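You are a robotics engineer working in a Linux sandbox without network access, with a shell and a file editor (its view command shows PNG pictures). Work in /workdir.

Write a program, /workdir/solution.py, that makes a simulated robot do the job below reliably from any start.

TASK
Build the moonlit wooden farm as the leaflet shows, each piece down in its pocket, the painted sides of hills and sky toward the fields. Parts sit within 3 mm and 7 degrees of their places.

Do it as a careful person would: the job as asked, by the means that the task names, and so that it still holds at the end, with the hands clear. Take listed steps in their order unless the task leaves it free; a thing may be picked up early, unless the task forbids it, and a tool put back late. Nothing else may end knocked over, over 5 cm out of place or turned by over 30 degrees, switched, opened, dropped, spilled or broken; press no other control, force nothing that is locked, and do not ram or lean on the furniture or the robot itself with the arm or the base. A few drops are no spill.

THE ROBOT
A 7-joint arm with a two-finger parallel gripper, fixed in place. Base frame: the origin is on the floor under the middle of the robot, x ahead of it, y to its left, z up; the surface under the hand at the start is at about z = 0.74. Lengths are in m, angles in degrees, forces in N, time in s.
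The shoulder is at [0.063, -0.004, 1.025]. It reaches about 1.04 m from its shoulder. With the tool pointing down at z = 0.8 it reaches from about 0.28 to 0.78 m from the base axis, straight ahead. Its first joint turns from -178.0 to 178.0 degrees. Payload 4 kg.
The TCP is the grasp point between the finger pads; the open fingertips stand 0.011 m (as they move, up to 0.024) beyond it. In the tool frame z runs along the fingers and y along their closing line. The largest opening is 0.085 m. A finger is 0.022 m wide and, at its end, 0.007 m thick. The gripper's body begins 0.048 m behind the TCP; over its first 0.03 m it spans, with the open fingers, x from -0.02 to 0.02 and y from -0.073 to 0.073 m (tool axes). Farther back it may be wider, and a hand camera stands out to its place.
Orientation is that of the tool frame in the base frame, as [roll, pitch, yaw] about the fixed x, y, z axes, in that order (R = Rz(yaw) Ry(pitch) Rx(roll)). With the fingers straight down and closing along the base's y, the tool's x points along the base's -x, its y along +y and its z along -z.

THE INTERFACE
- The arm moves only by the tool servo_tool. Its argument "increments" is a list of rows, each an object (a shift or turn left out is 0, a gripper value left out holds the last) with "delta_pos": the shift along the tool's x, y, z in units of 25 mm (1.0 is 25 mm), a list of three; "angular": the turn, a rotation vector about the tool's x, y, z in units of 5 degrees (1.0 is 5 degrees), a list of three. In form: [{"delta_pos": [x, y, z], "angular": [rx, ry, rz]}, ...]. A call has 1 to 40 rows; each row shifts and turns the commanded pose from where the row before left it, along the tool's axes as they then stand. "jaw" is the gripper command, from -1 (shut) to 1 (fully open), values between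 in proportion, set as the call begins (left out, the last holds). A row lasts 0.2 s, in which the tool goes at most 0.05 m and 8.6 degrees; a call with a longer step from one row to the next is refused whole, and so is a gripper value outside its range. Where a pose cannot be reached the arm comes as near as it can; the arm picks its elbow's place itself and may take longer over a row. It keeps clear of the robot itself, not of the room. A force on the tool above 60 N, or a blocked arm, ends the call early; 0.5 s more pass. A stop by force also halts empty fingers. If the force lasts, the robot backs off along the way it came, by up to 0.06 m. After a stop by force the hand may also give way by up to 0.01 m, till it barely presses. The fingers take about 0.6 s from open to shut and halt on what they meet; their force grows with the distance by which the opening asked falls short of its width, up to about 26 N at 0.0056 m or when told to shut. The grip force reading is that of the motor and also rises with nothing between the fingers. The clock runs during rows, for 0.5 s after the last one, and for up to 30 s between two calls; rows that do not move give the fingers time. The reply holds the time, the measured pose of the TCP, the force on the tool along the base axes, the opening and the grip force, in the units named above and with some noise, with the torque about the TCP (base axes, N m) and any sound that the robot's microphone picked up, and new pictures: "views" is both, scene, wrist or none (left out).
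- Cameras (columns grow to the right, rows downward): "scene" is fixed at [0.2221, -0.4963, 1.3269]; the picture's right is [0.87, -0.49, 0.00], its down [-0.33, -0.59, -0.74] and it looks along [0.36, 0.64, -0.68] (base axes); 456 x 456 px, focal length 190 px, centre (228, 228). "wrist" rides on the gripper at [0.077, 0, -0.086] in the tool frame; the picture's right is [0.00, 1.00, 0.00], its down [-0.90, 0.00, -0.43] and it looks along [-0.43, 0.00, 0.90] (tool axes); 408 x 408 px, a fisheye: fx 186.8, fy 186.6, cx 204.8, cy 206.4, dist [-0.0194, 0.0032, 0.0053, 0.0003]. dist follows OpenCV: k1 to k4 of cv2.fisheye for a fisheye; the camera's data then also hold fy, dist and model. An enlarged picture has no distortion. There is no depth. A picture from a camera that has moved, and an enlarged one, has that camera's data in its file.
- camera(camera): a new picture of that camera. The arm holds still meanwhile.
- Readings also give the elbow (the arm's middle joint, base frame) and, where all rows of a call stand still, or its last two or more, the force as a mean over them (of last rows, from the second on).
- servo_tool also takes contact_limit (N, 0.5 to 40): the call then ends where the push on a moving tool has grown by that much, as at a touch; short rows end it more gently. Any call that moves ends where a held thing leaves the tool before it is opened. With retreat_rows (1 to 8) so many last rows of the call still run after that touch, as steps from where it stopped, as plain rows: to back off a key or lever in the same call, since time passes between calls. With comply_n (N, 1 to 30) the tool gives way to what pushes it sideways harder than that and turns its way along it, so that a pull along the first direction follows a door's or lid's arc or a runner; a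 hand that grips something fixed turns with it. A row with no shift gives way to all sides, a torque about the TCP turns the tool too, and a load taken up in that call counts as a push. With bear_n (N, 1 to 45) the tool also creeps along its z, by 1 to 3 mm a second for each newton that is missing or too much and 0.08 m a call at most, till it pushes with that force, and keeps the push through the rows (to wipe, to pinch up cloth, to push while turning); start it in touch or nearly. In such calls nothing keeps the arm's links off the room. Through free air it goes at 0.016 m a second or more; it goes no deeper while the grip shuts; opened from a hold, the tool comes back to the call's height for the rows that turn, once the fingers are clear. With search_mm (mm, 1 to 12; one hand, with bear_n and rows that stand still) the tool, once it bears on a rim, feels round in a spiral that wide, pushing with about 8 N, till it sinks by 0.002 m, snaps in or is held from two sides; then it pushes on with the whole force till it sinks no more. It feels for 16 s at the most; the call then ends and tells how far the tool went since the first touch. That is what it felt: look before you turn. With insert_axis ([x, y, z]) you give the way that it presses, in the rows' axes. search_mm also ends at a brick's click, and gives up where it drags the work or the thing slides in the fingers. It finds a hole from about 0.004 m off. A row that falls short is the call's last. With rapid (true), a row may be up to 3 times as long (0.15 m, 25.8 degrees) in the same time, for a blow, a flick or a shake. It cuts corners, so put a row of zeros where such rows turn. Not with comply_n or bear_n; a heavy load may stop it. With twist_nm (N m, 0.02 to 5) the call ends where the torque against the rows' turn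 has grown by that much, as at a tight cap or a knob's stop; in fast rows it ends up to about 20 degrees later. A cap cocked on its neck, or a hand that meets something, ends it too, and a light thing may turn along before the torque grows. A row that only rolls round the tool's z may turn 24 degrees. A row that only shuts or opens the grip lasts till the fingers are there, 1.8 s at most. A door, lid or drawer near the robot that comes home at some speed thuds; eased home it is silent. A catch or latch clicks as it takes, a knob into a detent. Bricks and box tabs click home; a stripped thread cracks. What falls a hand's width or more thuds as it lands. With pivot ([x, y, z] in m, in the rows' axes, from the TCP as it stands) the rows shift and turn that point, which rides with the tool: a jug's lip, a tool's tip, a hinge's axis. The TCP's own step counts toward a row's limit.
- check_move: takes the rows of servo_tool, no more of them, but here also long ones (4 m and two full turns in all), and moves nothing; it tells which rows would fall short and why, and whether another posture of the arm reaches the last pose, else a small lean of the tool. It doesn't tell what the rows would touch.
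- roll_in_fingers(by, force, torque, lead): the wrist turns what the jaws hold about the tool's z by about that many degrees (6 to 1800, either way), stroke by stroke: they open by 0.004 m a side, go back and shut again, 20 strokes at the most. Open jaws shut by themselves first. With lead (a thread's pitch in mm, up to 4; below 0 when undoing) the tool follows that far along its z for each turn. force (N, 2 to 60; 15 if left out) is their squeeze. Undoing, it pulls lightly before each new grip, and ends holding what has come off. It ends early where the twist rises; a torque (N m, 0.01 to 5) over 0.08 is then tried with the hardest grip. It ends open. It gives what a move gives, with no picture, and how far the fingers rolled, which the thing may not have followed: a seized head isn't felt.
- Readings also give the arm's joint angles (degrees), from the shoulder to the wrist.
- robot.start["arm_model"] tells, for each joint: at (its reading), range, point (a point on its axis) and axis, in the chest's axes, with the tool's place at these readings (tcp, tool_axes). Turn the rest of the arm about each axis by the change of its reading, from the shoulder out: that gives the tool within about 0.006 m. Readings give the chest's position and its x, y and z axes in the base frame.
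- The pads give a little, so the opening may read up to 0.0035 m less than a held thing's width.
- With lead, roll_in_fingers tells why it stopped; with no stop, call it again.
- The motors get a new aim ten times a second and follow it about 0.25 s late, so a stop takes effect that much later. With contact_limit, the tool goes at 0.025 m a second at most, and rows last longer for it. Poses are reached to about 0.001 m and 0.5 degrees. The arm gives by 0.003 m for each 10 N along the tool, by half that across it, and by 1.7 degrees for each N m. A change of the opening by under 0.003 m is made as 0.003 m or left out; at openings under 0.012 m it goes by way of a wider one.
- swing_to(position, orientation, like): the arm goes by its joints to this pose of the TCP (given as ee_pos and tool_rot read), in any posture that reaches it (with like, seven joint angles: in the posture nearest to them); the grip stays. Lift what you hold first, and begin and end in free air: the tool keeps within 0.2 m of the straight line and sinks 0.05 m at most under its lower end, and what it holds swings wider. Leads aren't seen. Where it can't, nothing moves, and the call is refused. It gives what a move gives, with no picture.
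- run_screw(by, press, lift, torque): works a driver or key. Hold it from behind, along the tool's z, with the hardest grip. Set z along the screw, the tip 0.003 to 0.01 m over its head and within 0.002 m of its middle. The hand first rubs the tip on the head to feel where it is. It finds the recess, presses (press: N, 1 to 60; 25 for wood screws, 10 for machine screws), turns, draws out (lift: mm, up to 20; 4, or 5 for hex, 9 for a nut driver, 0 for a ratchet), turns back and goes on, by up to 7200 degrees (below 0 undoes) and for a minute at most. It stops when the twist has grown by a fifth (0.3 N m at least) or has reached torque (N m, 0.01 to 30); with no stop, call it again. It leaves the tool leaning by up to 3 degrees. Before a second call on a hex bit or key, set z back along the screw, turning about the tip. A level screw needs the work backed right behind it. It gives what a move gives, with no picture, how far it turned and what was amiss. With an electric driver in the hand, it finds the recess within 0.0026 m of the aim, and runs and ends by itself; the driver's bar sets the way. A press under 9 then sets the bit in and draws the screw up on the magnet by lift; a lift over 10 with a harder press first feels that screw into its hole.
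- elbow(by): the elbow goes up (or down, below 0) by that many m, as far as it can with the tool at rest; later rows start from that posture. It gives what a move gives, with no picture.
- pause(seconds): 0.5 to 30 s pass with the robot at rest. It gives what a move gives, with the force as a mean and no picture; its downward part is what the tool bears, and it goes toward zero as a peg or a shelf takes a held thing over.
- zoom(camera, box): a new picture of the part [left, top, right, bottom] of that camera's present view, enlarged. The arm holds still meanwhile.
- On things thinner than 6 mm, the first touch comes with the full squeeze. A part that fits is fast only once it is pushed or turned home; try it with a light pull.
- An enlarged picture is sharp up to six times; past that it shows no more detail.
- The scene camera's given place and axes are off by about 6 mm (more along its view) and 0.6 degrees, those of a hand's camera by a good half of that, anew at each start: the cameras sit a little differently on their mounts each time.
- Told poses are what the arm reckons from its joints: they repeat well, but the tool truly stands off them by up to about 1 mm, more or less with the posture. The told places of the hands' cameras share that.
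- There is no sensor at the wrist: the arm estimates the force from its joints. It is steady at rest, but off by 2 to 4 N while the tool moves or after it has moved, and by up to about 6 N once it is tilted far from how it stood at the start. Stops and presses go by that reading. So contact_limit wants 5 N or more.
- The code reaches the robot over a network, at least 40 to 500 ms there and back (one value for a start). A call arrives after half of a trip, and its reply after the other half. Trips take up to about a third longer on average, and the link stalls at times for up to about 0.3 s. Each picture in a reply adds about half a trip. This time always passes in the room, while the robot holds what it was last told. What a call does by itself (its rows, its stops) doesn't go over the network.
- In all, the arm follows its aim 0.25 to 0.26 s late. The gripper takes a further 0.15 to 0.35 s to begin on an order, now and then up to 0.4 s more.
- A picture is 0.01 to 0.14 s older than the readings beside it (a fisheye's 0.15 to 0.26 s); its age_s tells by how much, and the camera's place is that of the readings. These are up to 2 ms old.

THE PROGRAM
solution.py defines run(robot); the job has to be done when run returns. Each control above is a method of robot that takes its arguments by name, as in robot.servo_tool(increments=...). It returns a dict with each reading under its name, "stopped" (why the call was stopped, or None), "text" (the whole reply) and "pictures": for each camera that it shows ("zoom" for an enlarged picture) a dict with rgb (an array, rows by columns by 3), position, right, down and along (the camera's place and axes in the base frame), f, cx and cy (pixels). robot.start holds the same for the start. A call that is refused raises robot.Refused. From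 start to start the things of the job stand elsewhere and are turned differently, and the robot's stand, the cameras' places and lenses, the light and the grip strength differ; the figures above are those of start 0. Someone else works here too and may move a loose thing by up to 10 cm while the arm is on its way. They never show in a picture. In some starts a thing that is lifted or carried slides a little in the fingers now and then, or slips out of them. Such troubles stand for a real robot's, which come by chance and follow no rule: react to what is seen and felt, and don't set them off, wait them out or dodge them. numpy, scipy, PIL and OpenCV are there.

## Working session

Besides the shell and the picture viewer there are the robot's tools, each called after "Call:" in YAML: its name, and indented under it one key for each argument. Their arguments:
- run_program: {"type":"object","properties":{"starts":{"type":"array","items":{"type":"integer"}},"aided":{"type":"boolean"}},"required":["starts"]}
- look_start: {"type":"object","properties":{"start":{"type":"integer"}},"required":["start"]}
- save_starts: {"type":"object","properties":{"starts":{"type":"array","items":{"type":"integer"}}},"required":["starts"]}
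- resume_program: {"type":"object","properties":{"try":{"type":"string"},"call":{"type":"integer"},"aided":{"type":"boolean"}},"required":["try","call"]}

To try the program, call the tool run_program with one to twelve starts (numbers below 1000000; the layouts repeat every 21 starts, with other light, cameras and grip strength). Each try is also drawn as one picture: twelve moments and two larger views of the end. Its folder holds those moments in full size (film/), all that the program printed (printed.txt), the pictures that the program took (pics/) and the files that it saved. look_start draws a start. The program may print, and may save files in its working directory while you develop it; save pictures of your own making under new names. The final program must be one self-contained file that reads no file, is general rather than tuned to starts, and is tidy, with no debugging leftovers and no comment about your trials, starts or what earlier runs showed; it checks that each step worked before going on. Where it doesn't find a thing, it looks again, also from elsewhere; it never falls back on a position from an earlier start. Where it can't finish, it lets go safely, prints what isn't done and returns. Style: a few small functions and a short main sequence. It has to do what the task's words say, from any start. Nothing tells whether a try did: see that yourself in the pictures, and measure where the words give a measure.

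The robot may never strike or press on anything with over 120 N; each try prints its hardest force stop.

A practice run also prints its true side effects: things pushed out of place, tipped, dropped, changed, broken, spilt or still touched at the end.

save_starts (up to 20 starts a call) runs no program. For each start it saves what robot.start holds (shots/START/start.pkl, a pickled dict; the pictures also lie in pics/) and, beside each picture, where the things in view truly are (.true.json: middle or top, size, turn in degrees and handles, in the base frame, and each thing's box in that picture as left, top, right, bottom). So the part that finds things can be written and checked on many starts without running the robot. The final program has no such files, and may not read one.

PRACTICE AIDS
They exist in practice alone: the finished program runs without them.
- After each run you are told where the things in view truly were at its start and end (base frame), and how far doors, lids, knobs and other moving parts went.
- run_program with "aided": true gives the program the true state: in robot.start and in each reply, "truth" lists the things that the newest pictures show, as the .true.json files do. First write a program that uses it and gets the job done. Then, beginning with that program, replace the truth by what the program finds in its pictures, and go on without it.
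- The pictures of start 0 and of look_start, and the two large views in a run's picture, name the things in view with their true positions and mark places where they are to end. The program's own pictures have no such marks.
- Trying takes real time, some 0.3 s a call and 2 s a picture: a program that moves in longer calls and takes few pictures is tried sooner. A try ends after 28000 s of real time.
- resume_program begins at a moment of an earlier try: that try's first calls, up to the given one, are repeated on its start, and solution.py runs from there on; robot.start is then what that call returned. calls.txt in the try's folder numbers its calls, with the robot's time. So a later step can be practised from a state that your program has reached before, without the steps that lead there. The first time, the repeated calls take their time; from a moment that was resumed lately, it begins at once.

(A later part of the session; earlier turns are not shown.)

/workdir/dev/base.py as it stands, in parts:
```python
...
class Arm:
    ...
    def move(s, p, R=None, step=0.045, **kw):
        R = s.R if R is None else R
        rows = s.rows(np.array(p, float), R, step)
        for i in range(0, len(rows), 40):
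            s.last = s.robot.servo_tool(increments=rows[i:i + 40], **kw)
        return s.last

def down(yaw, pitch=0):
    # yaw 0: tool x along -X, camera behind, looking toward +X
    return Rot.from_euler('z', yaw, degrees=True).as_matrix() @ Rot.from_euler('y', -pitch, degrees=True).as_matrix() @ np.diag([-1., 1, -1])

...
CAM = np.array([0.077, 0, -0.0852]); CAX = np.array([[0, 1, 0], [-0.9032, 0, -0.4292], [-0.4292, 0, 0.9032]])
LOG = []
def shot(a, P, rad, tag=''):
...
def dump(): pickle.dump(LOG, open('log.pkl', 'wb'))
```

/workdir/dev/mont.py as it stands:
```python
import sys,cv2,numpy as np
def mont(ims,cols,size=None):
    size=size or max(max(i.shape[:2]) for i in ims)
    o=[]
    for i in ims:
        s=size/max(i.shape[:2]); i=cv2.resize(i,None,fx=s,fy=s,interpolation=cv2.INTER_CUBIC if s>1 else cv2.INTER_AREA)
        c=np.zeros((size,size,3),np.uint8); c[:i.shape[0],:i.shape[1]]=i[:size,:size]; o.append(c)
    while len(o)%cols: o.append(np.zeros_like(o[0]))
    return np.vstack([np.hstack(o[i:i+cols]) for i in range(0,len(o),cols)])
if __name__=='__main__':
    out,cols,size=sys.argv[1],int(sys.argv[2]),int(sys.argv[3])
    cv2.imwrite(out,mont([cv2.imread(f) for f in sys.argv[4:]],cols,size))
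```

Call:
run_program:
  starts: [0]

```text
start 0: the program ran to its end; ended at 32 s after 49 calls; force stops 0; side effects: none; picture: runs/006_start0/film.png
truly, at the start (base frame, m): night sky panel middle [0.593, 0.326, 0.823], turned -90.0 degrees; olive hill panel middle [0.538, 0.326, 0.801], turned -90.0 degrees; wide green hill middle [0.483, 0.388, 0.79], turned -90.0 degrees; narrow green hill middle [0.483, 0.256, 0.789], turned -90.0 degrees; wooden moon middle [0.418, 0.416, 0.821], turned -90.0 degrees; wooden tree middle [0.363, 0.414, 0.782], turned 59.0 degrees; wooden tree middle [0.418, 0.291, 0.786], turned -90.0 degrees; green field tile middle [0.368, 0.3, 0.758], turned 6.0 degrees; red field tile middle [0.341, 0.25, 0.758], turned -154.0 degrees; olive field tile middle [0.336, 0.183, 0.758], turned 89.0 degrees; wooden barn middle [0.385, -0.187, 0.769], turned 136.0 degrees; barn roof middle [0.304, -0.34, 0.76], turned -174.0 degrees; wooden farmhouse middle [0.465, -0.285, 0.771], turned -87.0 degrees; farmhouse roof middle [0.283, 0.052, 0.76], turned -142.0 degrees; wooden chimney middle [0.51, -0.385, 0.746], turned 70.0 degrees; wooden silo middle [0.505, -0.178, 0.78], turned -107.0 degrees
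truly, at the end (base frame, m): night sky panel middle [0.593, 0.326, 0.823], turned -90.0 degrees; olive hill panel middle [0.538, 0.326, 0.801], turned -90.0 degrees; wide green hill middle [0.483, 0.388, 0.79], turned -90.0 degrees; narrow green hill middle [0.483, 0.256, 0.789], turned -90.0 degrees; wooden moon middle [0.418, 0.416, 0.821], turned -90.0 degrees; wooden tree middle [0.363, 0.414, 0.782], turned 59.0 degrees; wooden tree middle [0.418, 0.291, 0.786], turned -90.0 degrees; green field tile middle [0.368, 0.3, 0.758], turned 6.0 degrees; red field tile middle [0.341, 0.25, 0.758], turned -154.0 degrees; olive field tile middle [0.336, 0.183, 0.758], turned 89.0 degrees; wooden barn middle [0.385, -0.187, 0.769], turned 136.0 degrees; barn roof middle [0.304, -0.34, 0.76], turned -174.0 degrees; wooden farmhouse middle [0.465, -0.285, 0.771], turned -87.0 degrees; farmhouse roof middle [0.283, 0.052, 0.76], turned -142.0 degrees; wooden chimney middle [0.51, -0.385, 0.746], turned 70.0 degrees; wooden silo middle [0.505, -0.178, 0.78], turned -107.0 degrees
view [0.56  0.045 0.954] [-0.0008 -0.0003  0.0004] [3.7, 45.6, -0.8, 58.0, -0.9, 96.2, 175.5] None
view [0.542 0.045 0.98 ] [ 0.0006  0.     -0.0002] [-1.9, 27.6, -11.2, 83.3, 5.7, 69.7, 170.1] None
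view [0.504 0.112 0.98 ] [-0.0004 -0.0003 -0.0001] [-26.9, 59.0, -96.7, 88.0, 59.1, 96.6, 175.2] None
view [ 0.504 -0.022  0.98 ] [-0.0002 -0.0007  0.    ] [-45.1, 42.6, -76.3, 90.8, 42.1, 79.9, 84.7] None
view [ 0.427 -0.022  0.98 ] [0.0001 0.0007 0.0001] [-52.3, 26.1, -68.3, 104.2, 26.0, 67.6, 35.9] None
view [ 0.521 -0.051  0.945] [-0.0003  0.0001 -0.0008] [-48.5, 61.2, -77.6, 73.5, 34.4, 91.6, 99.0] None
view [0.444 0.045 0.992] [-0.     -0.0003  0.0001] [-59.3, 37.4, -104.7, 122.6, 63.1, 62.9, 108.3] None
view [0.521 0.141 0.945] [-0.0034 -0.0011  0.0007] [-3.2, 65.8, -83.3, 66.8, 63.8, 117.3, 175.1] None
```

```bash
cd /workdir && ls runs/006_start0 && python3 - <<'E'
import pickle,cv2,sys
sys.path.insert(0,'dev')
from mont import mont
L=pickle.load(open('runs/006_start0/log.pkl','rb'))
ims=[l['pic']['rgb'][:,:,::-1] for l in L if l['tag']=='board']
ims+=[L[i]['pic']['rgb'][:,:,::-1] for i in (3,6,8,10)]
cv2.imwrite('pics/m1.png',mont(ims,4,408))
E
```

```text
calls.txt
film
film.png
log.pkl
pics
printed.txt
solution.py
```

View /workdir/pics/m1.png

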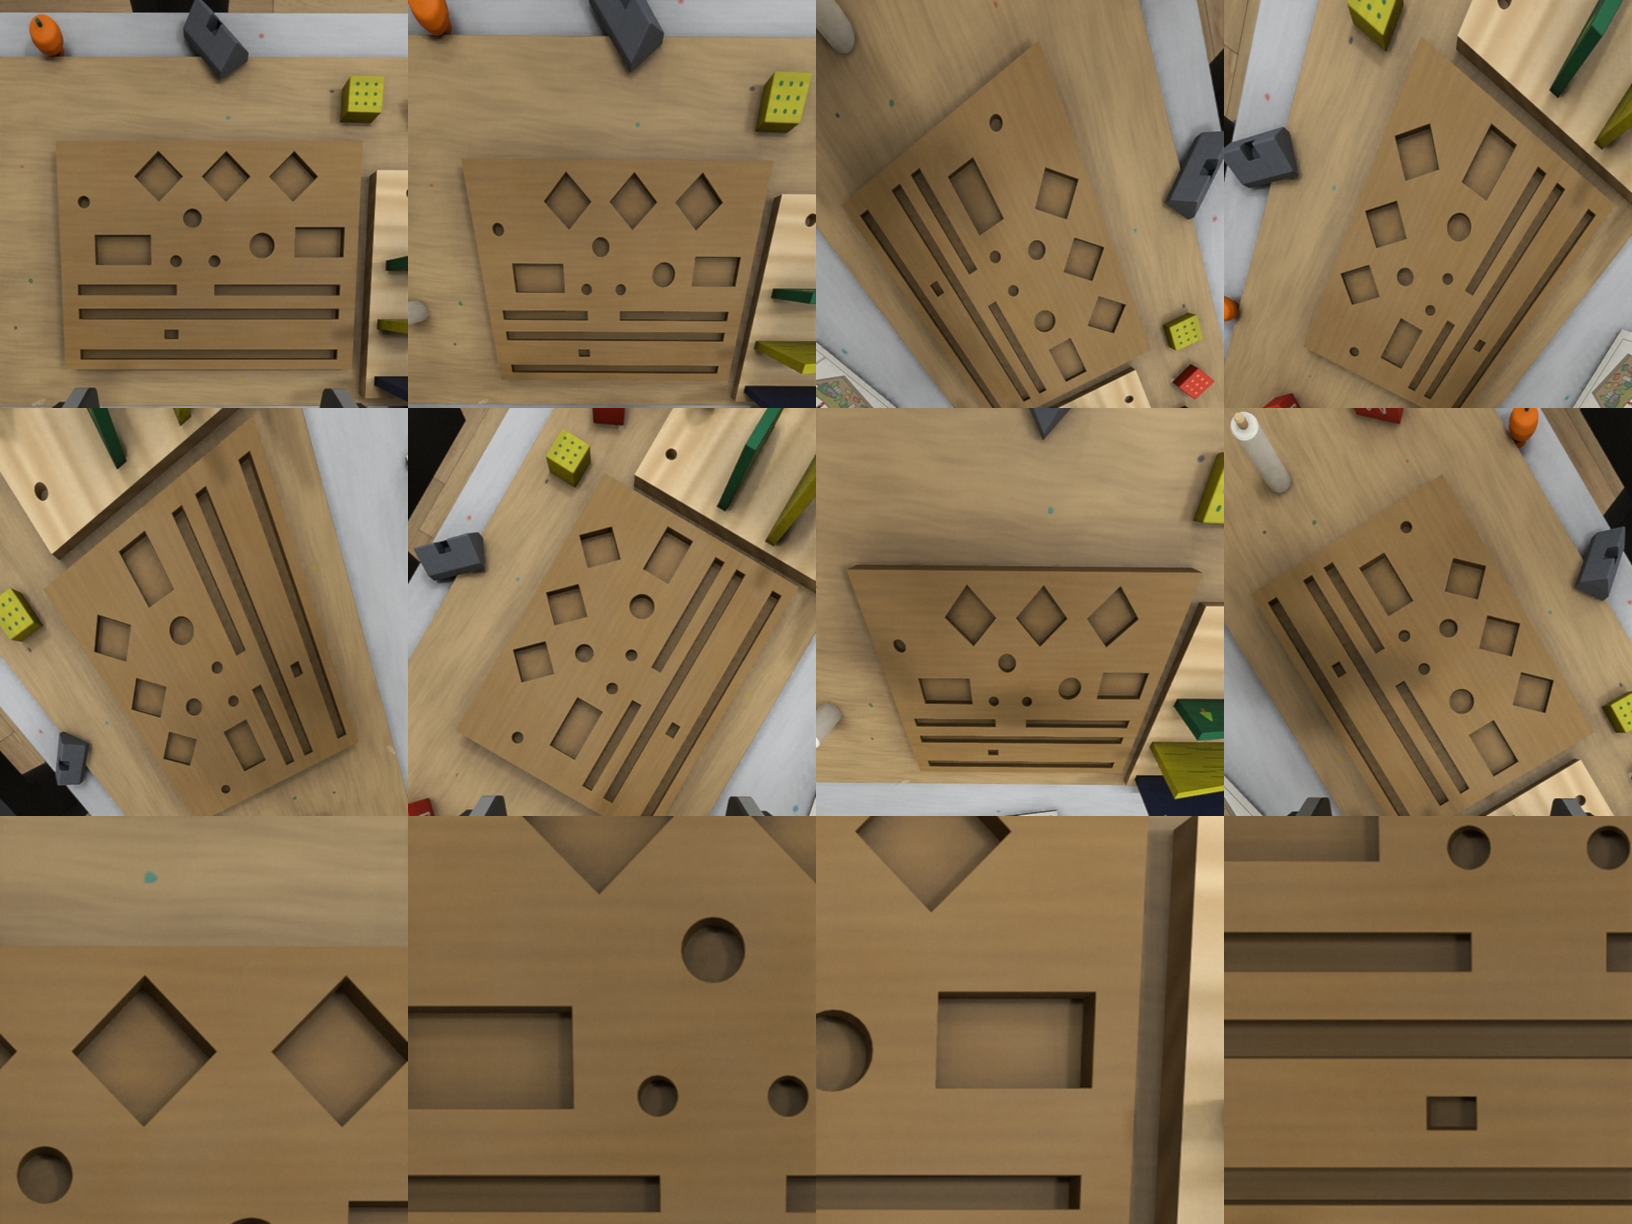

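```bash
cd /workdir && cat > dev/fitboard.py <<'E'
import pickle,cv2,sys,numpy as np
from scipy.spatial.transform import Rotation as Rot
from scipy.optimize import least_squares
from scipy.ndimage import map_coordinates
L=pickle.load(open('runs/006_start0/log.pkl','rb'))
def cam(l,m):
    p=l['pic'];A=np.array([p['right'],p['down'],p['along']]).T
    u,_,v=np.linalg.svd(A);A=u@v
    return p['position']+A@m[:3]/1000, A@Rot.from_rotvec(np.radians(m[3:6])).as_matrix()
def proj(l,m,P):
    o,A=cam(l,m);q=(P-o)@A;p=l['pic']
    return p['f']*(1+m[6]/100)*q[:,:2]/q[:,2:]+[p['cx']+m[7],p['cy']+m[8]]
def back(l,u,z):
    o,A=cam(l,np.zeros(9));p=l['pic'];d=A@np.array([(u[0]-p['cx'])/p['f'],(u[1]-p['cy'])/p['f'],1]);return o+d*(z-o[2])/d[2]
px={'olive':(158,176,32,32,45),'red':(226,176,32,32,45),'green':(293,176,32,32,45),'house':(123,249.5,28,52,0),'barn':(319,242,28,46,0),
'silo':(262,245,24),'pump':(192,218,17),'t1':(84,202,11),'t2':(176,261,11),'t3':(214.5,261,11),
'narrow':(127,290,10,92,0),'wide':(277,290,10,117,0),'hill':(209,314,10,242,0),'moon':(171,334,9,13,0),'sky':(209,354,10,242,0)}
C=back(L[0],(209,258),0.767)
names=list(px);x0=[]
for n in names:
    b=(back(L[0],px[n][:2],0.767)-C)*1000
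    x0+= [b[0],b[1],px[n][2],px[n][3] if len(px[n])>3 else px[n][2]]
def outline(g):
    P=[];N=[]
    for i,n in enumerate(names):
        x,y,w,h=g[4*i:4*i+4]
        if len(px[n])==3:
            t=np.linspace(0,2*np.pi,24,endpoint=False);nn=np.c_[np.cos(t),np.sin(t)];p=nn*[w/2,h/2]
        else:
            p=[];nn=[]
            for s in(-1,1):
                for t in np.linspace(-.4,.4,max(4,px[n][3]//4)): p.append([s*w/2,t*h]);nn.append([s,0])
                for t in np.linspace(-.35,.35,max(4,px[n][2]//4)): p.append([t*w,s*h/2]);nn.append([0,s])
            a=np.radians(px[n][4]);R=np.array([[np.cos(a),np.sin(a)],[-np.sin(a),np.cos(a)]]);p=np.array(p)@R;nn=np.array(nn)@R
        P.append(p+[x,y]);N.append(nn)
    return np.vstack(P),np.vstack(N)
def world(P,b): return np.c_[P,np.zeros(len(P))]@Rot.from_rotvec(np.radians(b[3:6])).as_matrix().T/1000+C+b[:3]/1000
x=np.r_[np.zeros(15),x0]
for it,rng in enumerate((3.5,3,2,1.5,1,.8,.8)):
    P,N=outline(x[15:]);obs=[]
    for l in L:
        g=np.log(cv2.cvtColor(l['pic']['rgb'],cv2.COLOR_RGB2GRAY).astype(float)+1e4)*1e4
        u=proj(l,x[:9],world(P,x[9:15]));t=proj(l,x[:9],world(P+N[:,::-1]*[1,-1],x[9:15]))-u;n1=proj(l,x[:9],world(P+N,x[9:15]))-u
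        n=t[:,::-1]*[1,-1];n/=np.linalg.norm(n,axis=1)[:,None];sc=(n*n1).sum(1);n*=np.sign(sc)[:,None]
        r=max(2,rng*np.median(abs(sc)));s=np.arange(-r,r+.01,.1)
        q=u[:,None]+s[None,:,None]*n[:,None]
        f=lambda q:map_coordinates(g,[q[...,1],q[...,0]],order=3,mode='nearest')
        d=f(q+.7*n[:,None])-f(q-.7*n[:,None]);k=d.argmax(1)
        ok=(d.max(1)>6)&(u>r+2).all(1)&(u<405-r).all(1)&(k>0)&(k<len(s)-1)
        obs.append((ok,(u+s[k][:,None]*n)[ok],n[ok]))
    def res(x,split=False):
        W=world(outline(x[15:])[0],x[9:15])
        r=[((proj(l,x[:9],W[ok])-e)*n).sum(1) for l,(ok,e,n) in zip(L,obs)]
        if split: return r
        return np.concatenate(r+[(x[15:]-x0)*(.02 if it>1 else 2),x[6:9]*(.01 if it>2 else 100),x[12:14]*(.01 if it>2 else 100)])
    o=least_squares(res,x,loss='soft_l1',f_scale=.4);x=o.x
    print(it,np.median(abs(o.fun)).round(3),x[:9].round(2),(C*1000+x[9:12]).round(2),x[12:15].round(2))
g=x[15:].reshape(-1,4)
for n,v in zip(names,g): print(n,(v-[g[-1,0],g[-1,1],0,0]).round(2))
print([round(float(np.median(abs(r))),2) for r in res(x,True)])
E
python3 dev/fitboard.py
```

```text
0 0.231 [-1.65 -0.33 -3.43  0.05 -0.04 -0.07 -0.   -0.41  0.  ] [477.41  47.27 769.75] [ 0.01 -0.   -0.15]
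1 0.209 [-2.09  0.01 -4.71  0.06 -0.   -0.12  0.   -0.59 -0.  ] [477.26  46.97 769.5 ] [ 0.01 -0.   -0.1 ]
2 0.194 [-2.08  0.05 -4.84  0.06 -0.   -0.12  0.   -0.6  -0.  ] [477.31  46.98 769.45] [ 0.01 -0.   -0.09]
3 0.196 [-2.29 -0.58 -6.22 -0.03  0.03 -0.12  0.6  -0.67 -0.02] [477.25  46.96 769.54] [ 0.15 -0.27 -0.08]
4 0.2 [-2.29 -0.57 -6.24 -0.03  0.03 -0.12  0.59 -0.66 -0.03] [477.26  46.96 769.53] [ 0.15 -0.26 -0.08]
5 0.2 [-2.28 -0.59 -6.24 -0.03  0.03 -0.12  0.6  -0.66 -0.03] [477.26  46.96 769.54] [ 0.15 -0.26 -0.08]
6 0.2 [-2.29 -0.58 -6.24 -0.03  0.03 -0.12  0.59 -0.66 -0.03] [477.26  46.97 769.54] [ 0.15 -0.26 -0.08]
olive [-160.69  -45.09   31.13   31.12]
red [-160.64   15.2    31.1    31.06]
green [-160.55   75.43   31.08   31.09]
house [-96.29 -78.29  27.05  51.15]
barn [-103.18  100.49   27.07   44.97]
silo [-100.23   48.25   22.93   22.93]
pump [-124.45  -14.95   16.94   16.91]
t1 [-138.55 -112.56   10.89   10.87]
t2 [-86.22 -30.06  10.86  10.85]
t3 [-86.21   5.09  10.86  10.89]
narrow [-60.12 -75.25   9.96  91.29]
wide [-60.05  62.73   9.97 116.23]
hill [-3.8050e+01 -1.0000e-02  9.9600e+00  2.4162e+02]
moon [-18.98 -35.08   8.7   12.85]
sky [  0.     0.     9.92 241.44]
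[0.2, 0.25, 0.08, 0.19, 0.07, 0.33, 0.16, 0.13, 0.12, 0.1, 0.18, 0.12, 0.1, 1.0, 0.3, 0.3, 0.1, 0.16, 0.33, 0.24, 0.1, 0.14, 0.18, 0.11, 0.1, 0.06, 0.12, 0.08, 0.1, 0.2, 0.1, 0.8]
```

```bash
cd /workdir && cat >> dev/fitboard.py <<'E'
G=np.array([[-160,-45,31,31],[-160,15,31,31],[-160,75,31,31],[-96,-78,27,51],[-103,100,27,45],[-100,48,23,23],[-124,-15,17,17],[-138,-112,11,11],[-86,-30,11,11],[-86,5,11,11],[-60,-75,10,91],[-60,62.5,10,116],[-38,0,10,241],[-19,-35,9,13],[0,0,10,241]],float)
G[:,:2]+=g[-1,:2];PP=outline(G.ravel())[0]
groups={}
for i,l in enumerate(L): groups.setdefault(tuple(l['q']),[]).append(i)
for q,idx in groups.items():
    if len(idx)>1: idx=idx[1:]
    def r2(m):
        W=world(PP,np.r_[x[9:11],2,0,0,x[14]])
        mm=np.r_[m[:7],-.5,-.5]
        return np.concatenate([((proj(L[i],mm,W[obs[i][0]])-obs[i][1])*obs[i][2]).sum(1) for i in idx]+[m[6:7]*(0 if len(idx)>1 else 100)])
    o=least_squares(r2,x[:7],loss='soft_l1',f_scale=.4);print(q,len(idx),o.x.round(2),np.median(abs(o.fun)).round(3))
for l in L[:6]: print(l['pic']['position'],l['pic']['along'],l['pic']['f'],l['pic']['cx'],l['p'],((l['pic']['position']-l['p'])@l['R']).round(4),(l['pic']['along']@l['R']).round(4))
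E
python3 dev/fitboard.py | tail -14
```

```text
(3.7, 45.6, -0.8, 58.0, -0.9, 96.2, 175.5) 12 [-2.1  -1.14 -1.94 -0.11 -0.01 -0.14 -0.4 ] 0.19
(-1.9, 27.6, -11.2, 83.3, 5.7, 69.7, 170.1) 1 [-2.83 -0.71 -3.05 -0.08  0.06 -0.06 -0.  ] 0.097
(-26.9, 59.0, -96.7, 88.0, 59.1, 96.6, 175.2) 1 [-1.68 -0.84 -3.03  0.07  0.05 -0.23  0.  ] 0.1
(-45.1, 42.6, -76.3, 90.8, 42.1, 79.9, 84.7) 1 [-3.17 -1.37 -3.17  0.03  0.17 -0.06 -0.  ] 0.093
(-52.3, 26.1, -68.3, 104.2, 26.0, 67.6, 35.9) 12 [-2.46 -1.98 -5.86 -0.11  0.14 -0.12  1.04] 0.183
(-48.5, 61.2, -77.6, 73.5, 34.4, 91.6, 99.0) 1 [-2.89 -1.98 -3.2  -0.05  0.27 -0.1   0.  ] 0.086
(-59.3, 37.4, -104.7, 122.6, 63.1, 62.9, 108.3) 1 [-2.02 -0.51 -2.84  0.22  0.03 -0.23 -0.  ] 0.129
(-3.2, 65.8, -83.3, 66.8, 63.8, 117.3, 175.1) 1 [-2.11 -1.45 -2.82  0.04  0.1  -0.17  0.  ] 0.1
[0.5168 0.045  1.0603] [ 9.830e-02  4.000e-04 -9.952e-01] 317.4 204.6 [0.5595 0.0447 0.9544] [ 0.076   0.0002 -0.0852] [-4.296e-01  7.000e-04  9.031e-01]
[0.5168 0.045  1.0603] [ 9.830e-02  4.000e-04 -9.952e-01] 852.7 536.4 [0.5595 0.0447 0.9544] [ 0.076   0.0002 -0.0852] [-4.296e-01  7.000e-04  9.031e-01]
[0.5168 0.045  1.0603] [ 9.830e-02  4.000e-04 -9.952e-01] 936.6 336.0 [0.5595 0.0447 0.9544] [ 0.076   0.0002 -0.0852] [-4.296e-01  7.000e-04  9.031e-01]
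[0.5168 0.045  1.0603] [ 9.820e-02  4.000e-04 -9.952e-01] 939.5 81.4 [0.5595 0.0447 0.9544] [ 0.076   0.0002 -0.0852] [-4.295e-01  7.000e-04  9.031e-01]
[0.5168 0.045  1.0603] [ 9.820e-02  4.000e-04 -9.952e-01] 858.7 -121.6 [0.5595 0.0447 0.9544] [ 0.076   0.0002 -0.0852] [-4.295e-01  7.000e-04  9.031e-01]
[0.5168 0.045  1.0603] [ 9.820e-02  4.000e-04 -9.952e-01] 1008.0 576.0 [0.5595 0.0447 0.9544] [ 0.076   0.0002 -0.0852] [-4.295e-01  7.000e-04  9.031e-01]
```

```bash
cd /workdir
cat >> dev/base.py <<'E'

class Kin:
    def __init__(s, start):
        m = start['arm_model']; c = np.array(start['chest position']); A = np.array(start['chest axes']).T
        s.q0 = np.radians(m['at']); s.lim = np.radians(m['range'])
        s.pt = np.array(m['point']) @ A.T + c; s.ax = np.array(m['axis']) @ A.T
        s.ax /= np.linalg.norm(s.ax, axis=1)[:, None]
        s.tcp = A @ m['tcp'] + c; s.R0 = A @ np.array(m['tool_axes']).T
    def fk(s, q):
        R = np.eye(3); t = np.zeros(3); P = []; X = []
        for pt, ax, d in zip(s.pt, s.ax, q - s.q0):
            P.append(R @ pt + t); X.append(R @ ax)
            Rj = cv2.Rodrigues(ax * d)[0]
            t = t + R @ (pt - Rj @ pt); R = R @ Rj
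        return R @ s.tcp + t, R @ s.R0, np.array(P), np.array(X)
    def ik(s, p, R):
        best = None
        for j7 in (-1.6, 1.6):
            q = np.array([np.arctan2(p[1], p[0] - .06), .6, 0, 1.4, 0, 1.1, j7])
            for it in range(60):
                t, Rq, P, X = s.fk(q)
                e = np.r_[p - t, .3 * cv2.Rodrigues(R @ Rq.T)[0].ravel()]
                if np.linalg.norm(e) < 3e-4: break
                J = np.vstack([np.cross(X, t - P).T, .3 * X.T]) * [1, 1, .3, 1, 1, 1, 1]
                dq = J.T @ np.linalg.solve(J @ J.T + 1e-4 * np.eye(6), e) * [1, 1, .3, 1, 1, 1, 1]
                q = np.clip(q + dq * min(1, .5 / abs(dq).max()), s.lim[:, 0] + .05, s.lim[:, 1] - .05)
            if best is None or np.linalg.norm(e) + 1e-3*abs(q[2]) < best[0]: best = (np.linalg.norm(e)+ 1e-3*abs(q[2]), q)
        return np.degrees(best[1]) if best[0] < .003 else None

def swing(a, p, R):
    q = a.kin.ik(np.array(p), R)
    if q is None: print('no ik', p); return False
    try:
        a.last = a.robot.swing_to(position=list(map(float, p)), orientation=Rot.from_matrix(R).as_euler('xyz', degrees=True).tolist(), like=q.tolist())
    except a.robot.Refused as e:
        print('refused', e); return False
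    return True
def view2(a, P, dist, yaw, pitch, ang=0):
    R = down(yaw, pitch)
    d = np.array([-np.sin(np.radians(ang)), 0, np.cos(np.radians(ang))])
    p = np.array(P) - R @ (CAM + dist * d)
    a.move([a.p[0], a.p[1], 1.03])
    if not swing(a, [p[0], p[1], 1.03], R): return False
    a.move(p, R)
    a.last = a.robot.pause(seconds=.5)
    return True
E
cat dev/base.py > solution.py; cat >> solution.py <<'E'

def run(robot):
    a = Arm(robot); a.kin = Kin(robot.start)
    np.set_printoptions(suppress=True, precision=2)
    p = np.array([0.45,0.05,0.95]); R = down(-90)
    print(a.kin.ik(p, R)); swing(a, p, R); print(a.last['text'])
    def err(tag): print(tag, a.last['time'], (a.p - p)*1000, np.degrees(Rot.from_matrix(a.R @ R.T).as_rotvec()), a.last['wrist_force'])
    err('swing')
    for i in range(3):
        a.last = robot.pause(seconds=.5); err('pause')
    for i in range(3):
        a.last = robot.servo_tool(increments=[{}]); err('zero')
    for d in ([0,0,-.05],[.03,0,0],[0,.03,0],[.0005,0,0],[.0005,0,0],[-.0005,0,0],[-.0005,0,0],[0,.0003,0],[0,.0003,0],[0,-.0003,0],[0,-.0003,0],[0,0,-.01],[0,0,-.01],[0,0,.01]):
        p = p + d
        a.last = robot.servo_tool(increments=[{'delta_pos': (R.T @ d / .05).tolist()}]*2); err(str(d))
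        a.last = robot.pause(seconds=.5); err('   pause')
    for i in range(4):
        a.move(p, R); err('corr')
    B = np.array([0.477, 0.047, 0.769])
    view2(a, B, .25, -90, -20, 10)
    for rad in (.16,.12,.08,.05,.05,.16): shot(a, B, rad, 'multi')
    a.last = robot.servo_tool(increments=[{}]*5, jaw=-1, views='wrist'); print(a.last['text'])
    a.last = robot.servo_tool(increments=[{}]*5, jaw=-.3, views='wrist'); print(a.last['finger_gap'])
    a.last = robot.servo_tool(increments=[{}]*5, jaw=.3); print(a.last['finger_gap'])
    a.last = robot.servo_tool(increments=[{}]*5, jaw=1); print(a.last['finger_gap'])
    for name, P, rad, vs in [('tile',(.336,.183,.758),.03,[(-90,0),(60,35)]),('tree',(.363,.414,.782),.045,[(-90,0),(-50,50)]),
        ('barn',(.385,-.187,.769),.04,[(-90,0),(46,50),(-134,40),(136,45)]),('broof',(.304,-.34,.76),.035,[(-90,0),(186,50),(-84,50)]),
        ('house',(.465,-.285,.771),.04,[(-90,0),(3,50),(183,40),(93,40)]),('hroof',(.283,.052,.76),.04,[(-90,0),(-142,45),(128,45)]),
        ('chim',(.51,-.385,.746),.025,[(-90,0),(70,45),(160,45),(-110,30)]),('silo',(.505,-.178,.78),.04,[(-90,0),(20,55)]),
        ('pump',(.275,-.09,.755),.025,[(-90,0),(-110,55)]),('cap',(.48,-.34,.757),.025,[(-90,0),(20,55)])]:
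        for yaw, pitch in vs:
            if view2(a, np.array(P), .26 if name in('tree','tile') else .22, yaw, pitch, 10): shot(a, np.array(P), rad, name)
    dump()
E
```

```text
(no output)
```

Call:
run_program:
  starts: [0]
  aided: true

```text
start 0: the program ran to its end; ended at 288 s after 165 calls; force stops 0; side effects: none; picture: runs/007_start0/film.png
truly, at the start (base frame, m): night sky panel middle [0.593, 0.326, 0.823], turned -90.0 degrees; olive hill panel middle [0.538, 0.326, 0.801], turned -90.0 degrees; wide green hill middle [0.483, 0.388, 0.79], turned -90.0 degrees; narrow green hill middle [0.483, 0.256, 0.789], turned -90.0 degrees; wooden moon middle [0.418, 0.416, 0.821], turned -90.0 degrees; wooden tree middle [0.363, 0.414, 0.782], turned 59.0 degrees; wooden tree middle [0.418, 0.291, 0.786], turned -90.0 degrees; green field tile middle [0.368, 0.3, 0.758], turned 6.0 degrees; red field tile middle [0.341, 0.25, 0.758], turned -154.0 degrees; olive field tile middle [0.336, 0.183, 0.758], turned 89.0 degrees; wooden barn middle [0.385, -0.187, 0.769], turned 136.0 degrees; barn roof middle [0.304, -0.34, 0.76], turned -174.0 degrees; wooden farmhouse middle [0.465, -0.285, 0.771], turned -87.0 degrees; farmhouse roof middle [0.283, 0.052, 0.76], turned -142.0 degrees; wooden chimney middle [0.51, -0.385, 0.746], turned 70.0 degrees; wooden silo middle [0.505, -0.178, 0.78], turned -107.0 degrees
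truly, at the end (base frame, m): night sky panel middle [0.593, 0.326, 0.823], turned -90.0 degrees; olive hill panel middle [0.538, 0.326, 0.801], turned -90.0 degrees; wide green hill middle [0.483, 0.388, 0.79], turned -90.0 degrees; narrow green hill middle [0.483, 0.256, 0.789], turned -90.0 degrees; wooden moon middle [0.418, 0.416, 0.821], turned -90.0 degrees; wooden tree middle [0.363, 0.414, 0.782], turned 59.0 degrees; wooden tree middle [0.418, 0.291, 0.786], turned -90.0 degrees; wooden tree middle [0.632, 0.258, 0.773], turned -75.0 degrees; green field tile middle [0.368, 0.3, 0.758], turned 6.0 degrees; red field tile middle [0.341, 0.25, 0.758], turned -154.0 degrees; olive field tile middle [0.336, 0.183, 0.758], turned 89.0 degrees; wooden barn middle [0.385, -0.187, 0.769], turned 136.0 degrees; barn roof middle [0.304, -0.34, 0.76], turned -174.0 degrees; wooden farmhouse middle [0.465, -0.285, 0.771], turned -87.0 degrees; farmhouse roof middle [0.283, 0.052, 0.76], turned -142.0 degrees; wooden chimney middle [0.51, -0.385, 0.746], turned 70.0 degrees
 -0.7, -0.4]
   pause 18.9 [-0.8  0.1  0.3] [-0.  0. -0.] [1.0, -0.7, -0.4]
[-0.0005, 0, 0] 19.9 [-0.3  0.1  0.3] [-0.  0. -0.] [0.9, -0.7, -0.4]
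   pause 21.0 [-0.3  0.1  0.3] [-0.  0. -0.] [0.9, -0.8, -0.4]
[-0.0005, 0, 0] 21.9 [0.2 0.1 0.3] [-0.  0. -0.] [0.9, -0.7, -0.4]
   pause 23.0 [0.2 0.1 0.3] [-0.  0. -0.] [0.9, -0.7, -0.4]
[0, 0.0003, 0] 23.9 [ 0.2 -0.2  0.3] [-0.  0. -0.] [0.9, -0.7, -0.4]
   pause 25.0 [ 0.2 -0.2  0.3] [-0.  0. -0.] [0.9, -0.7, -0.4]
[0, 0.0003, 0] 26.0 [ 0.2 -0.5  0.3] [-0.  0. -0.] [0.8, -0.8, -0.4]
   pause 27.0 [ 0.2 -0.5  0.3] [-0.  0. -0.] [0.9, -0.7, -0.4]
[0, -0.0003, 0] 28.0 [ 0.2 -0.2  0.3] [-0.  0. -0.] [0.9, -0.7, -0.4]
   pause 29.1 [ 0.2 -0.2  0.3] [-0.  0. -0.] [0.8, -0.7, -0.4]
[0, -0.0003, 0] 30.0 [0.2 0.1 0.3] [-0.  0. -0.] [0.9, -0.7, -0.4]
   pause 31.1 [0.2 0.1 0.3] [-0.  0. -0.] [0.9, -0.7, -0.4]
[0, 0, -0.01] 32.0 [ 0.3  0.  -0.2] [-0.  0. -0.] [0.5, -0.7, 1.4]
   pause 33.1 [ 0.3  0.  -0.3] [-0.  0. -0.] [0.5, -0.8, 1.5]
[0, 0, -0.01] 34.1 [ 0.2 -0.1  0.2] [-0.  0. -0.] [-0.4, -0.2, 1.2]
   pause 35.1 [ 0.2 -0.1  0. ] [-0.  0. -0.] [-0.3, -0.2, 1.2]
[0, 0, 0.01] 36.1 [-0.1  0.1 -0.2] [-0.  0. -0.] [-0.3, 0.1, -0.5]
   pause 37.1 [0.  0.1 0.1] [-0.  0. -0.] [-0.3, 0.1, -0.6]
corr 37.9 [0.  0.1 0.1] [-0.  0. -0.] [-0.3, 0.1, -0.6]
corr 38.7 [0.  0.1 0.1] [-0.  0. -0.] [-0.2, 0.1, -0.6]
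corr 39.4 [0.  0.1 0.1] [-0.  0. -0.] [-0.2, 0.2, -0.5]
corr 40.2 [ 0.  -0.2 -0.8] [-0.  0. -0.] [-0.1, 0.9, 0.1]
time: 49.4
ee_pos: [0.4766, -0.0398, 0.9094]
tool_rot: [-179.6, -19.8, 89.6]
wrist_force: [0.5, 0.4, 1.5]
mean force: [0.47, 0.46, 1.49]
torque: [-0.09, 0.09, -0.18]
finger_gap: 0.0
finger_force: 21.3
joint angles: [-21.1, 27.9, -2.6, 100.7, -20.2, 59.8, 119.9]
elbow: [0.2421, -0.0759, 1.3969]
joints allow a turn about the tool's z of: [340.0, -140.0]
chest position: [-0.0, -0.0001, 1.0248]
chest axes: [[1.0, 0.0, 0.0], [0.0, 1.0, 0.0], [0.0, 0.0, 1.0]]
0.0301
0.0549
0.0847
no ik [np.float64(0.2920330516392742), np.float64(0.4985751156643427), 1.03]
no ik [np.float64(0.4321316687176381), np.float64(-0.23251452341854878), 1.03]
no ik [np.float64(0.3793489134528704), np.float64(-0.3320805100734364), 1.03]
no ik [np.float64(0.5197037785092125), np.float64(-0.28213309644994083), 1.03]
no ik [np.float64(0.4678669035500592), np.float64(-0.3397037785092124), 1.03]
no ik [np.float64(0.4875905905909898), np.float64(-0.4465693463345696), 1.03]
no ik [np.float64(0.5715693463345696), np.float64(-0.40740940940901027), 1.03]
```

```bash
cd /workdir && head -32 runs/007_start0/printed.txt && python3 - <<'E'
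import pickle,cv2,sys
sys.path.insert(0,'dev')
from mont import mont
L=pickle.load(open('runs/007_start0/log.pkl','rb'))
ims=[]
for i,l in enumerate(L):
    if l['tag']!='multi':
        im=l['pic']['rgb'][::-1,::-1,::-1].copy();cv2.putText(im,f"{i} {l['tag']}",(5,20),0,.7,(0,255,255),2);ims.append(im)
cv2.imwrite('pics/m1.png',mont(ims,5,330))
print([ (t['name'],t['centre'],t['size']) for l in L for t in l['truth'] if 'pump' in t['name'] or 'cap' in t['name'] or 'base' in t['name']][:8])
print(set(t['name'] for l in L for t in l['truth']))
E
```

```text
[  7.34  17.5    0.29 104.5   -0.1   58.    82.98]
time: 3.3
ee_pos: [0.4497, 0.0499, 0.9504]
tool_rot: [-180.0, -0.1, 89.9]
wrist_force: [0.4, 0.4, 0.2]
torque: [-0.16, 0.28, -0.24]
finger_gap: 0.0851
finger_force: 0.2
joint angles: [7.8, 17.4, 1.0, 104.5, -0.4, 58.0, 83.2]
elbow: [0.1849, 0.0118, 1.4259]
chest position: [-0.0, -0.0001, 1.0248]
chest axes: [[1.0, 0.0, 0.0], [0.0, 1.0, 0.0], [0.0, 0.0, 1.0]]
swing 3.3 [-0.3 -0.1  0.4] [ 0.1 -0.  -0.1] [0.4, 0.4, 0.2]
pause 4.4 [-0.5  0.3  0.4] [-0.  0. -0.] [0.3, 0.6, 0.2]
pause 5.5 [-0.5  0.3  0.4] [-0.  0. -0.] [0.2, 0.5, 0.2]
pause 6.5 [-0.5  0.3  0.4] [-0.  0. -0.] [0.3, 0.6, 0.2]
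zero 7.3 [-0.5  0.3  0.4] [-0.  0. -0.] [0.3, 0.6, 0.2]
zero 8.1 [-0.5  0.3  0.4] [-0.  0. -0.] [0.3, 0.5, 0.2]
zero 8.8 [-0.5  0.3  0.4] [-0.  0. -0.] [0.2, 0.6, 0.2]
[0, 0, -0.05] 9.8 [-0.5 -0.4 -0.2] [ 0.   0.1 -0. ] [0.4, 0.3, 0.9]
   pause 10.8 [-0.5 -0.3  0.4] [-0.  0. -0.] [0.5, 0.3, 0.7]
[0.03, 0, 0] 11.8 [-0.4  0.  -1. ] [0.1 0.1 0. ] [-0.1, -0.1, 1.5]
   pause 12.9 [-0.5 -0.1 -0.2] [ 0.1  0.  -0. ] [0.1, -0.4, 0.7]
[0, 0.03, 0] 13.8 [0.5 0.1 0.3] [-0.  0. -0.] [1.5, -0.8, -0.6]
   pause 14.9 [0.2 0.1 0.3] [-0.  0. -0.] [0.9, -0.7, -0.4]
[0.0005, 0, 0] 15.8 [-0.3  0.1  0.3] [-0.  0. -0.] [0.9, -0.7, -0.4]
   pause 16.9 [-0.3  0.1  0.3] [-0.  0. -0.] [0.9, -0.7, -0.4]
[0.0005, 0, 0] 17.9 [-0.8  0.1  0.3] [-0.  0. -0.] [1.0, -0.7, -0.4]
   pause 18.9 [-0.8  0.1  0.3] [-0.  0. -0.] [1.0, -0.7, -0.4]
[-0.0005, 0, 0] 19.9 [-0.3  0.1  0.3] [-0.  0. -0.] [0.9, -0.7, -0.4]
   pause 21.0 [-0.3  0.1  0.3] [-0.  0. -0.] [0.9, -0.8, -0.4]
[-0.0005, 0, 0] 21.9 [0.2 0.1 0.3] [-0.  0. -0.] [0.9, -0.7, -0.4]
[]
{'farmhouse roof', 'wooden chimney', 'wooden moon', 'wooden farmhouse', 'wide green hill', 'night sky panel', 'wooden tree', 'red field tile', 'wooden silo', 'narrow green hill', 'green field tile', 'barn roof', 'wooden barn', 'olive field tile', 'olive hill panel'}
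```

View /workdir/pics/m1.png

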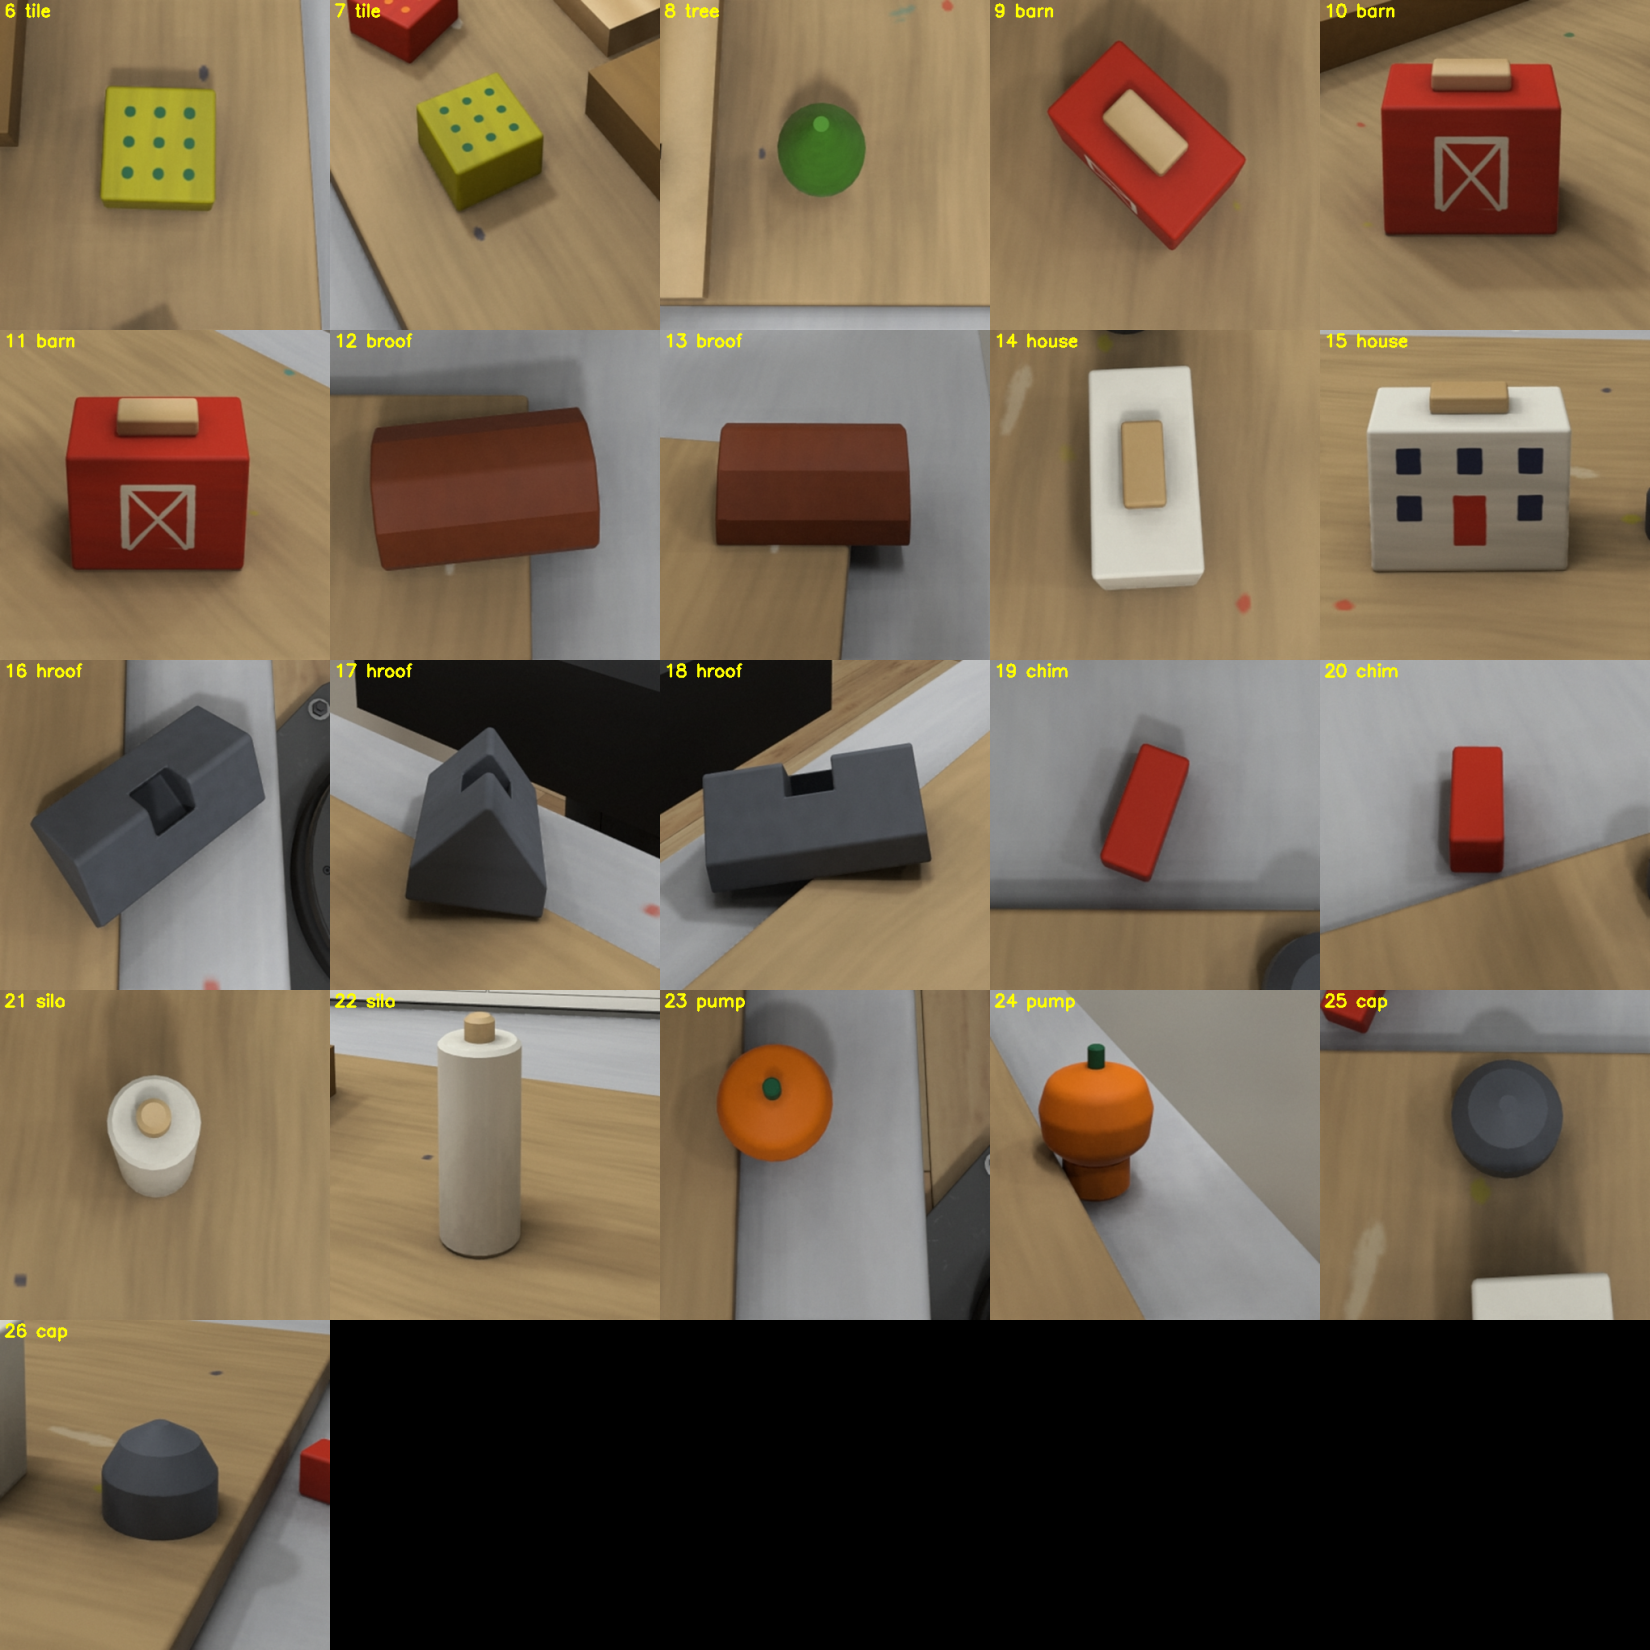

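```bash
cd /workdir
cat dev/base.py > solution.py; cat >> solution.py <<'E'

def sshot(a, P, rad):
    c = a.robot.start['pictures']['scene']; q = np.array([c['right'], c['down'], c['along']]) @ (P - c['position'])
    u = c['f'] * q[:2] / q[2] + 228; h = c['f'] * rad / q[2]
    r = a.robot.zoom(camera='scene', box=[int(u[0]-h), int(u[1]-h), int(u[0]+h), int(u[1]+h)])
    LOG.append(dict(tag='hand', pic=r['pictures']['zoom'], p=a.p, R=a.R, gap=a.last['finger_gap']))
def run(robot):
    import time; t0 = time.time()
    a = Arm(robot); a.kin = Kin(robot.start)
    c = robot.start['pictures']['scene']['position']
    p = np.array([0.45,-0.05,1.12]); d = c - (p + [0,0,.08]); d /= np.linalg.norm(d)
    z = np.array([0,0,-1.]); z -= d * (z @ d); z /= np.linalg.norm(z)
    for R in (np.array([-d, np.cross(z, -d), z]).T, np.array([np.cross(-d, z), -d, z]).T, np.array([np.cross(d, z), d, z]).T):
        if swing(a, p, R):
            for jaw in ((-1, -.3, .3, 1) if abs(R[:,0] @ d) > .9 else (1,)):
                a.last = robot.servo_tool(increments=[{}]*5, jaw=jaw)
                sshot(a, p - .075 * z, .12)
    for name, P, rad, vs in [('tree',(.363,.414,.782),.045,[(-90,0),(30,55),(10,40)]),('moon',(.418,.416,.821),.08,[(0,55),(-90,0)]),
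        ('wide',(.483,.388,.79),.07,[(10,55),(-90,0)]),('narrow',(.483,.256,.79),.06,[(0,55),(-90,0)]),('sky',(.56,.326,.83),.13,[(0,55),(-90,0),(100,0),(180,5),(60,50)]),
        ('house',(.465,-.285,.771),.04,[(183,15)]),('broof',(.304,-.34,.76),.035,[(6,50)]),('leaf',(.75,-.05,.8),.3,[(0,30),(-60,30),(60,30)])]:
        for yaw, pitch in vs:
            if view2(a, np.array(P), .33 if name in ('sky','leaf') else .3, yaw, pitch, 10): shot(a, np.array(P), rad, name)
    dump()
    print(time.time() - t0)
E
```

```text
(no output)
```

Call:
run_program:
  starts: [0]
  aided: true

```text
start 0: the program ran to its end; ended at 181 s after 104 calls; force stops 0; side effects: none; picture: runs/008_start0/film.png
truly, at the start (base frame, m): night sky panel middle [0.593, 0.326, 0.823], turned -90.0 degrees; olive hill panel middle [0.538, 0.326, 0.801], turned -90.0 degrees; wide green hill middle [0.483, 0.388, 0.79], turned -90.0 degrees; narrow green hill middle [0.483, 0.256, 0.789], turned -90.0 degrees; wooden moon middle [0.418, 0.416, 0.821], turned -90.0 degrees; wooden tree middle [0.363, 0.414, 0.782], turned 59.0 degrees; wooden tree middle [0.418, 0.291, 0.786], turned -90.0 degrees; green field tile middle [0.368, 0.3, 0.758], turned 6.0 degrees; red field tile middle [0.341, 0.25, 0.758], turned -154.0 degrees; olive field tile middle [0.336, 0.183, 0.758], turned 89.0 degrees; wooden barn middle [0.385, -0.187, 0.769], turned 136.0 degrees; barn roof middle [0.304, -0.34, 0.76], turned -174.0 degrees; wooden farmhouse middle [0.465, -0.285, 0.771], turned -87.0 degrees; farmhouse roof middle [0.283, 0.052, 0.76], turned -142.0 degrees; wooden chimney middle [0.51, -0.385, 0.746], turned 70.0 degrees; wooden silo middle [0.505, -0.178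, 0.78], turned -107.0 degrees
truly, at the end (base frame, m): night sky panel middle [0.593, 0.326, 0.823], turned -90.0 degrees; olive hill panel middle [0.538, 0.326, 0.801], turned -90.0 degrees; wide green hill middle [0.483, 0.388, 0.79], turned -90.0 degrees; narrow green hill middle [0.483, 0.256, 0.789], turned -90.0 degrees; wooden moon middle [0.418, 0.416, 0.821], turned -90.0 degrees; wooden tree middle [0.363, 0.414, 0.782], turned 59.0 degrees; wooden tree middle [0.418, 0.291, 0.786], turned -90.0 degrees; wooden tree middle [0.632, 0.258, 0.773], turned -75.0 degrees; green field tile middle [0.368, 0.3, 0.758], turned 6.0 degrees; red field tile middle [0.341, 0.25, 0.758], turned -154.0 degrees; olive field tile middle [0.336, 0.183, 0.758], turned 89.0 degrees; wooden barn middle [0.385, -0.187, 0.769], turned 136.0 degrees; barn roof middle [0.304, -0.34, 0.76], turned -174.0 degrees; wooden farmhouse middle [0.465, -0.285, 0.771], turned -87.0 degrees; farmhouse roof middle [0.283, 0.052, 0.76], turned -142.0 degrees; wooden chimney middle [0.51, -0.385, 0.746], turned 70.0 degrees
refused it found no way there; nothing moved
refused it found no way there; nothing moved
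144.76517915725708
```

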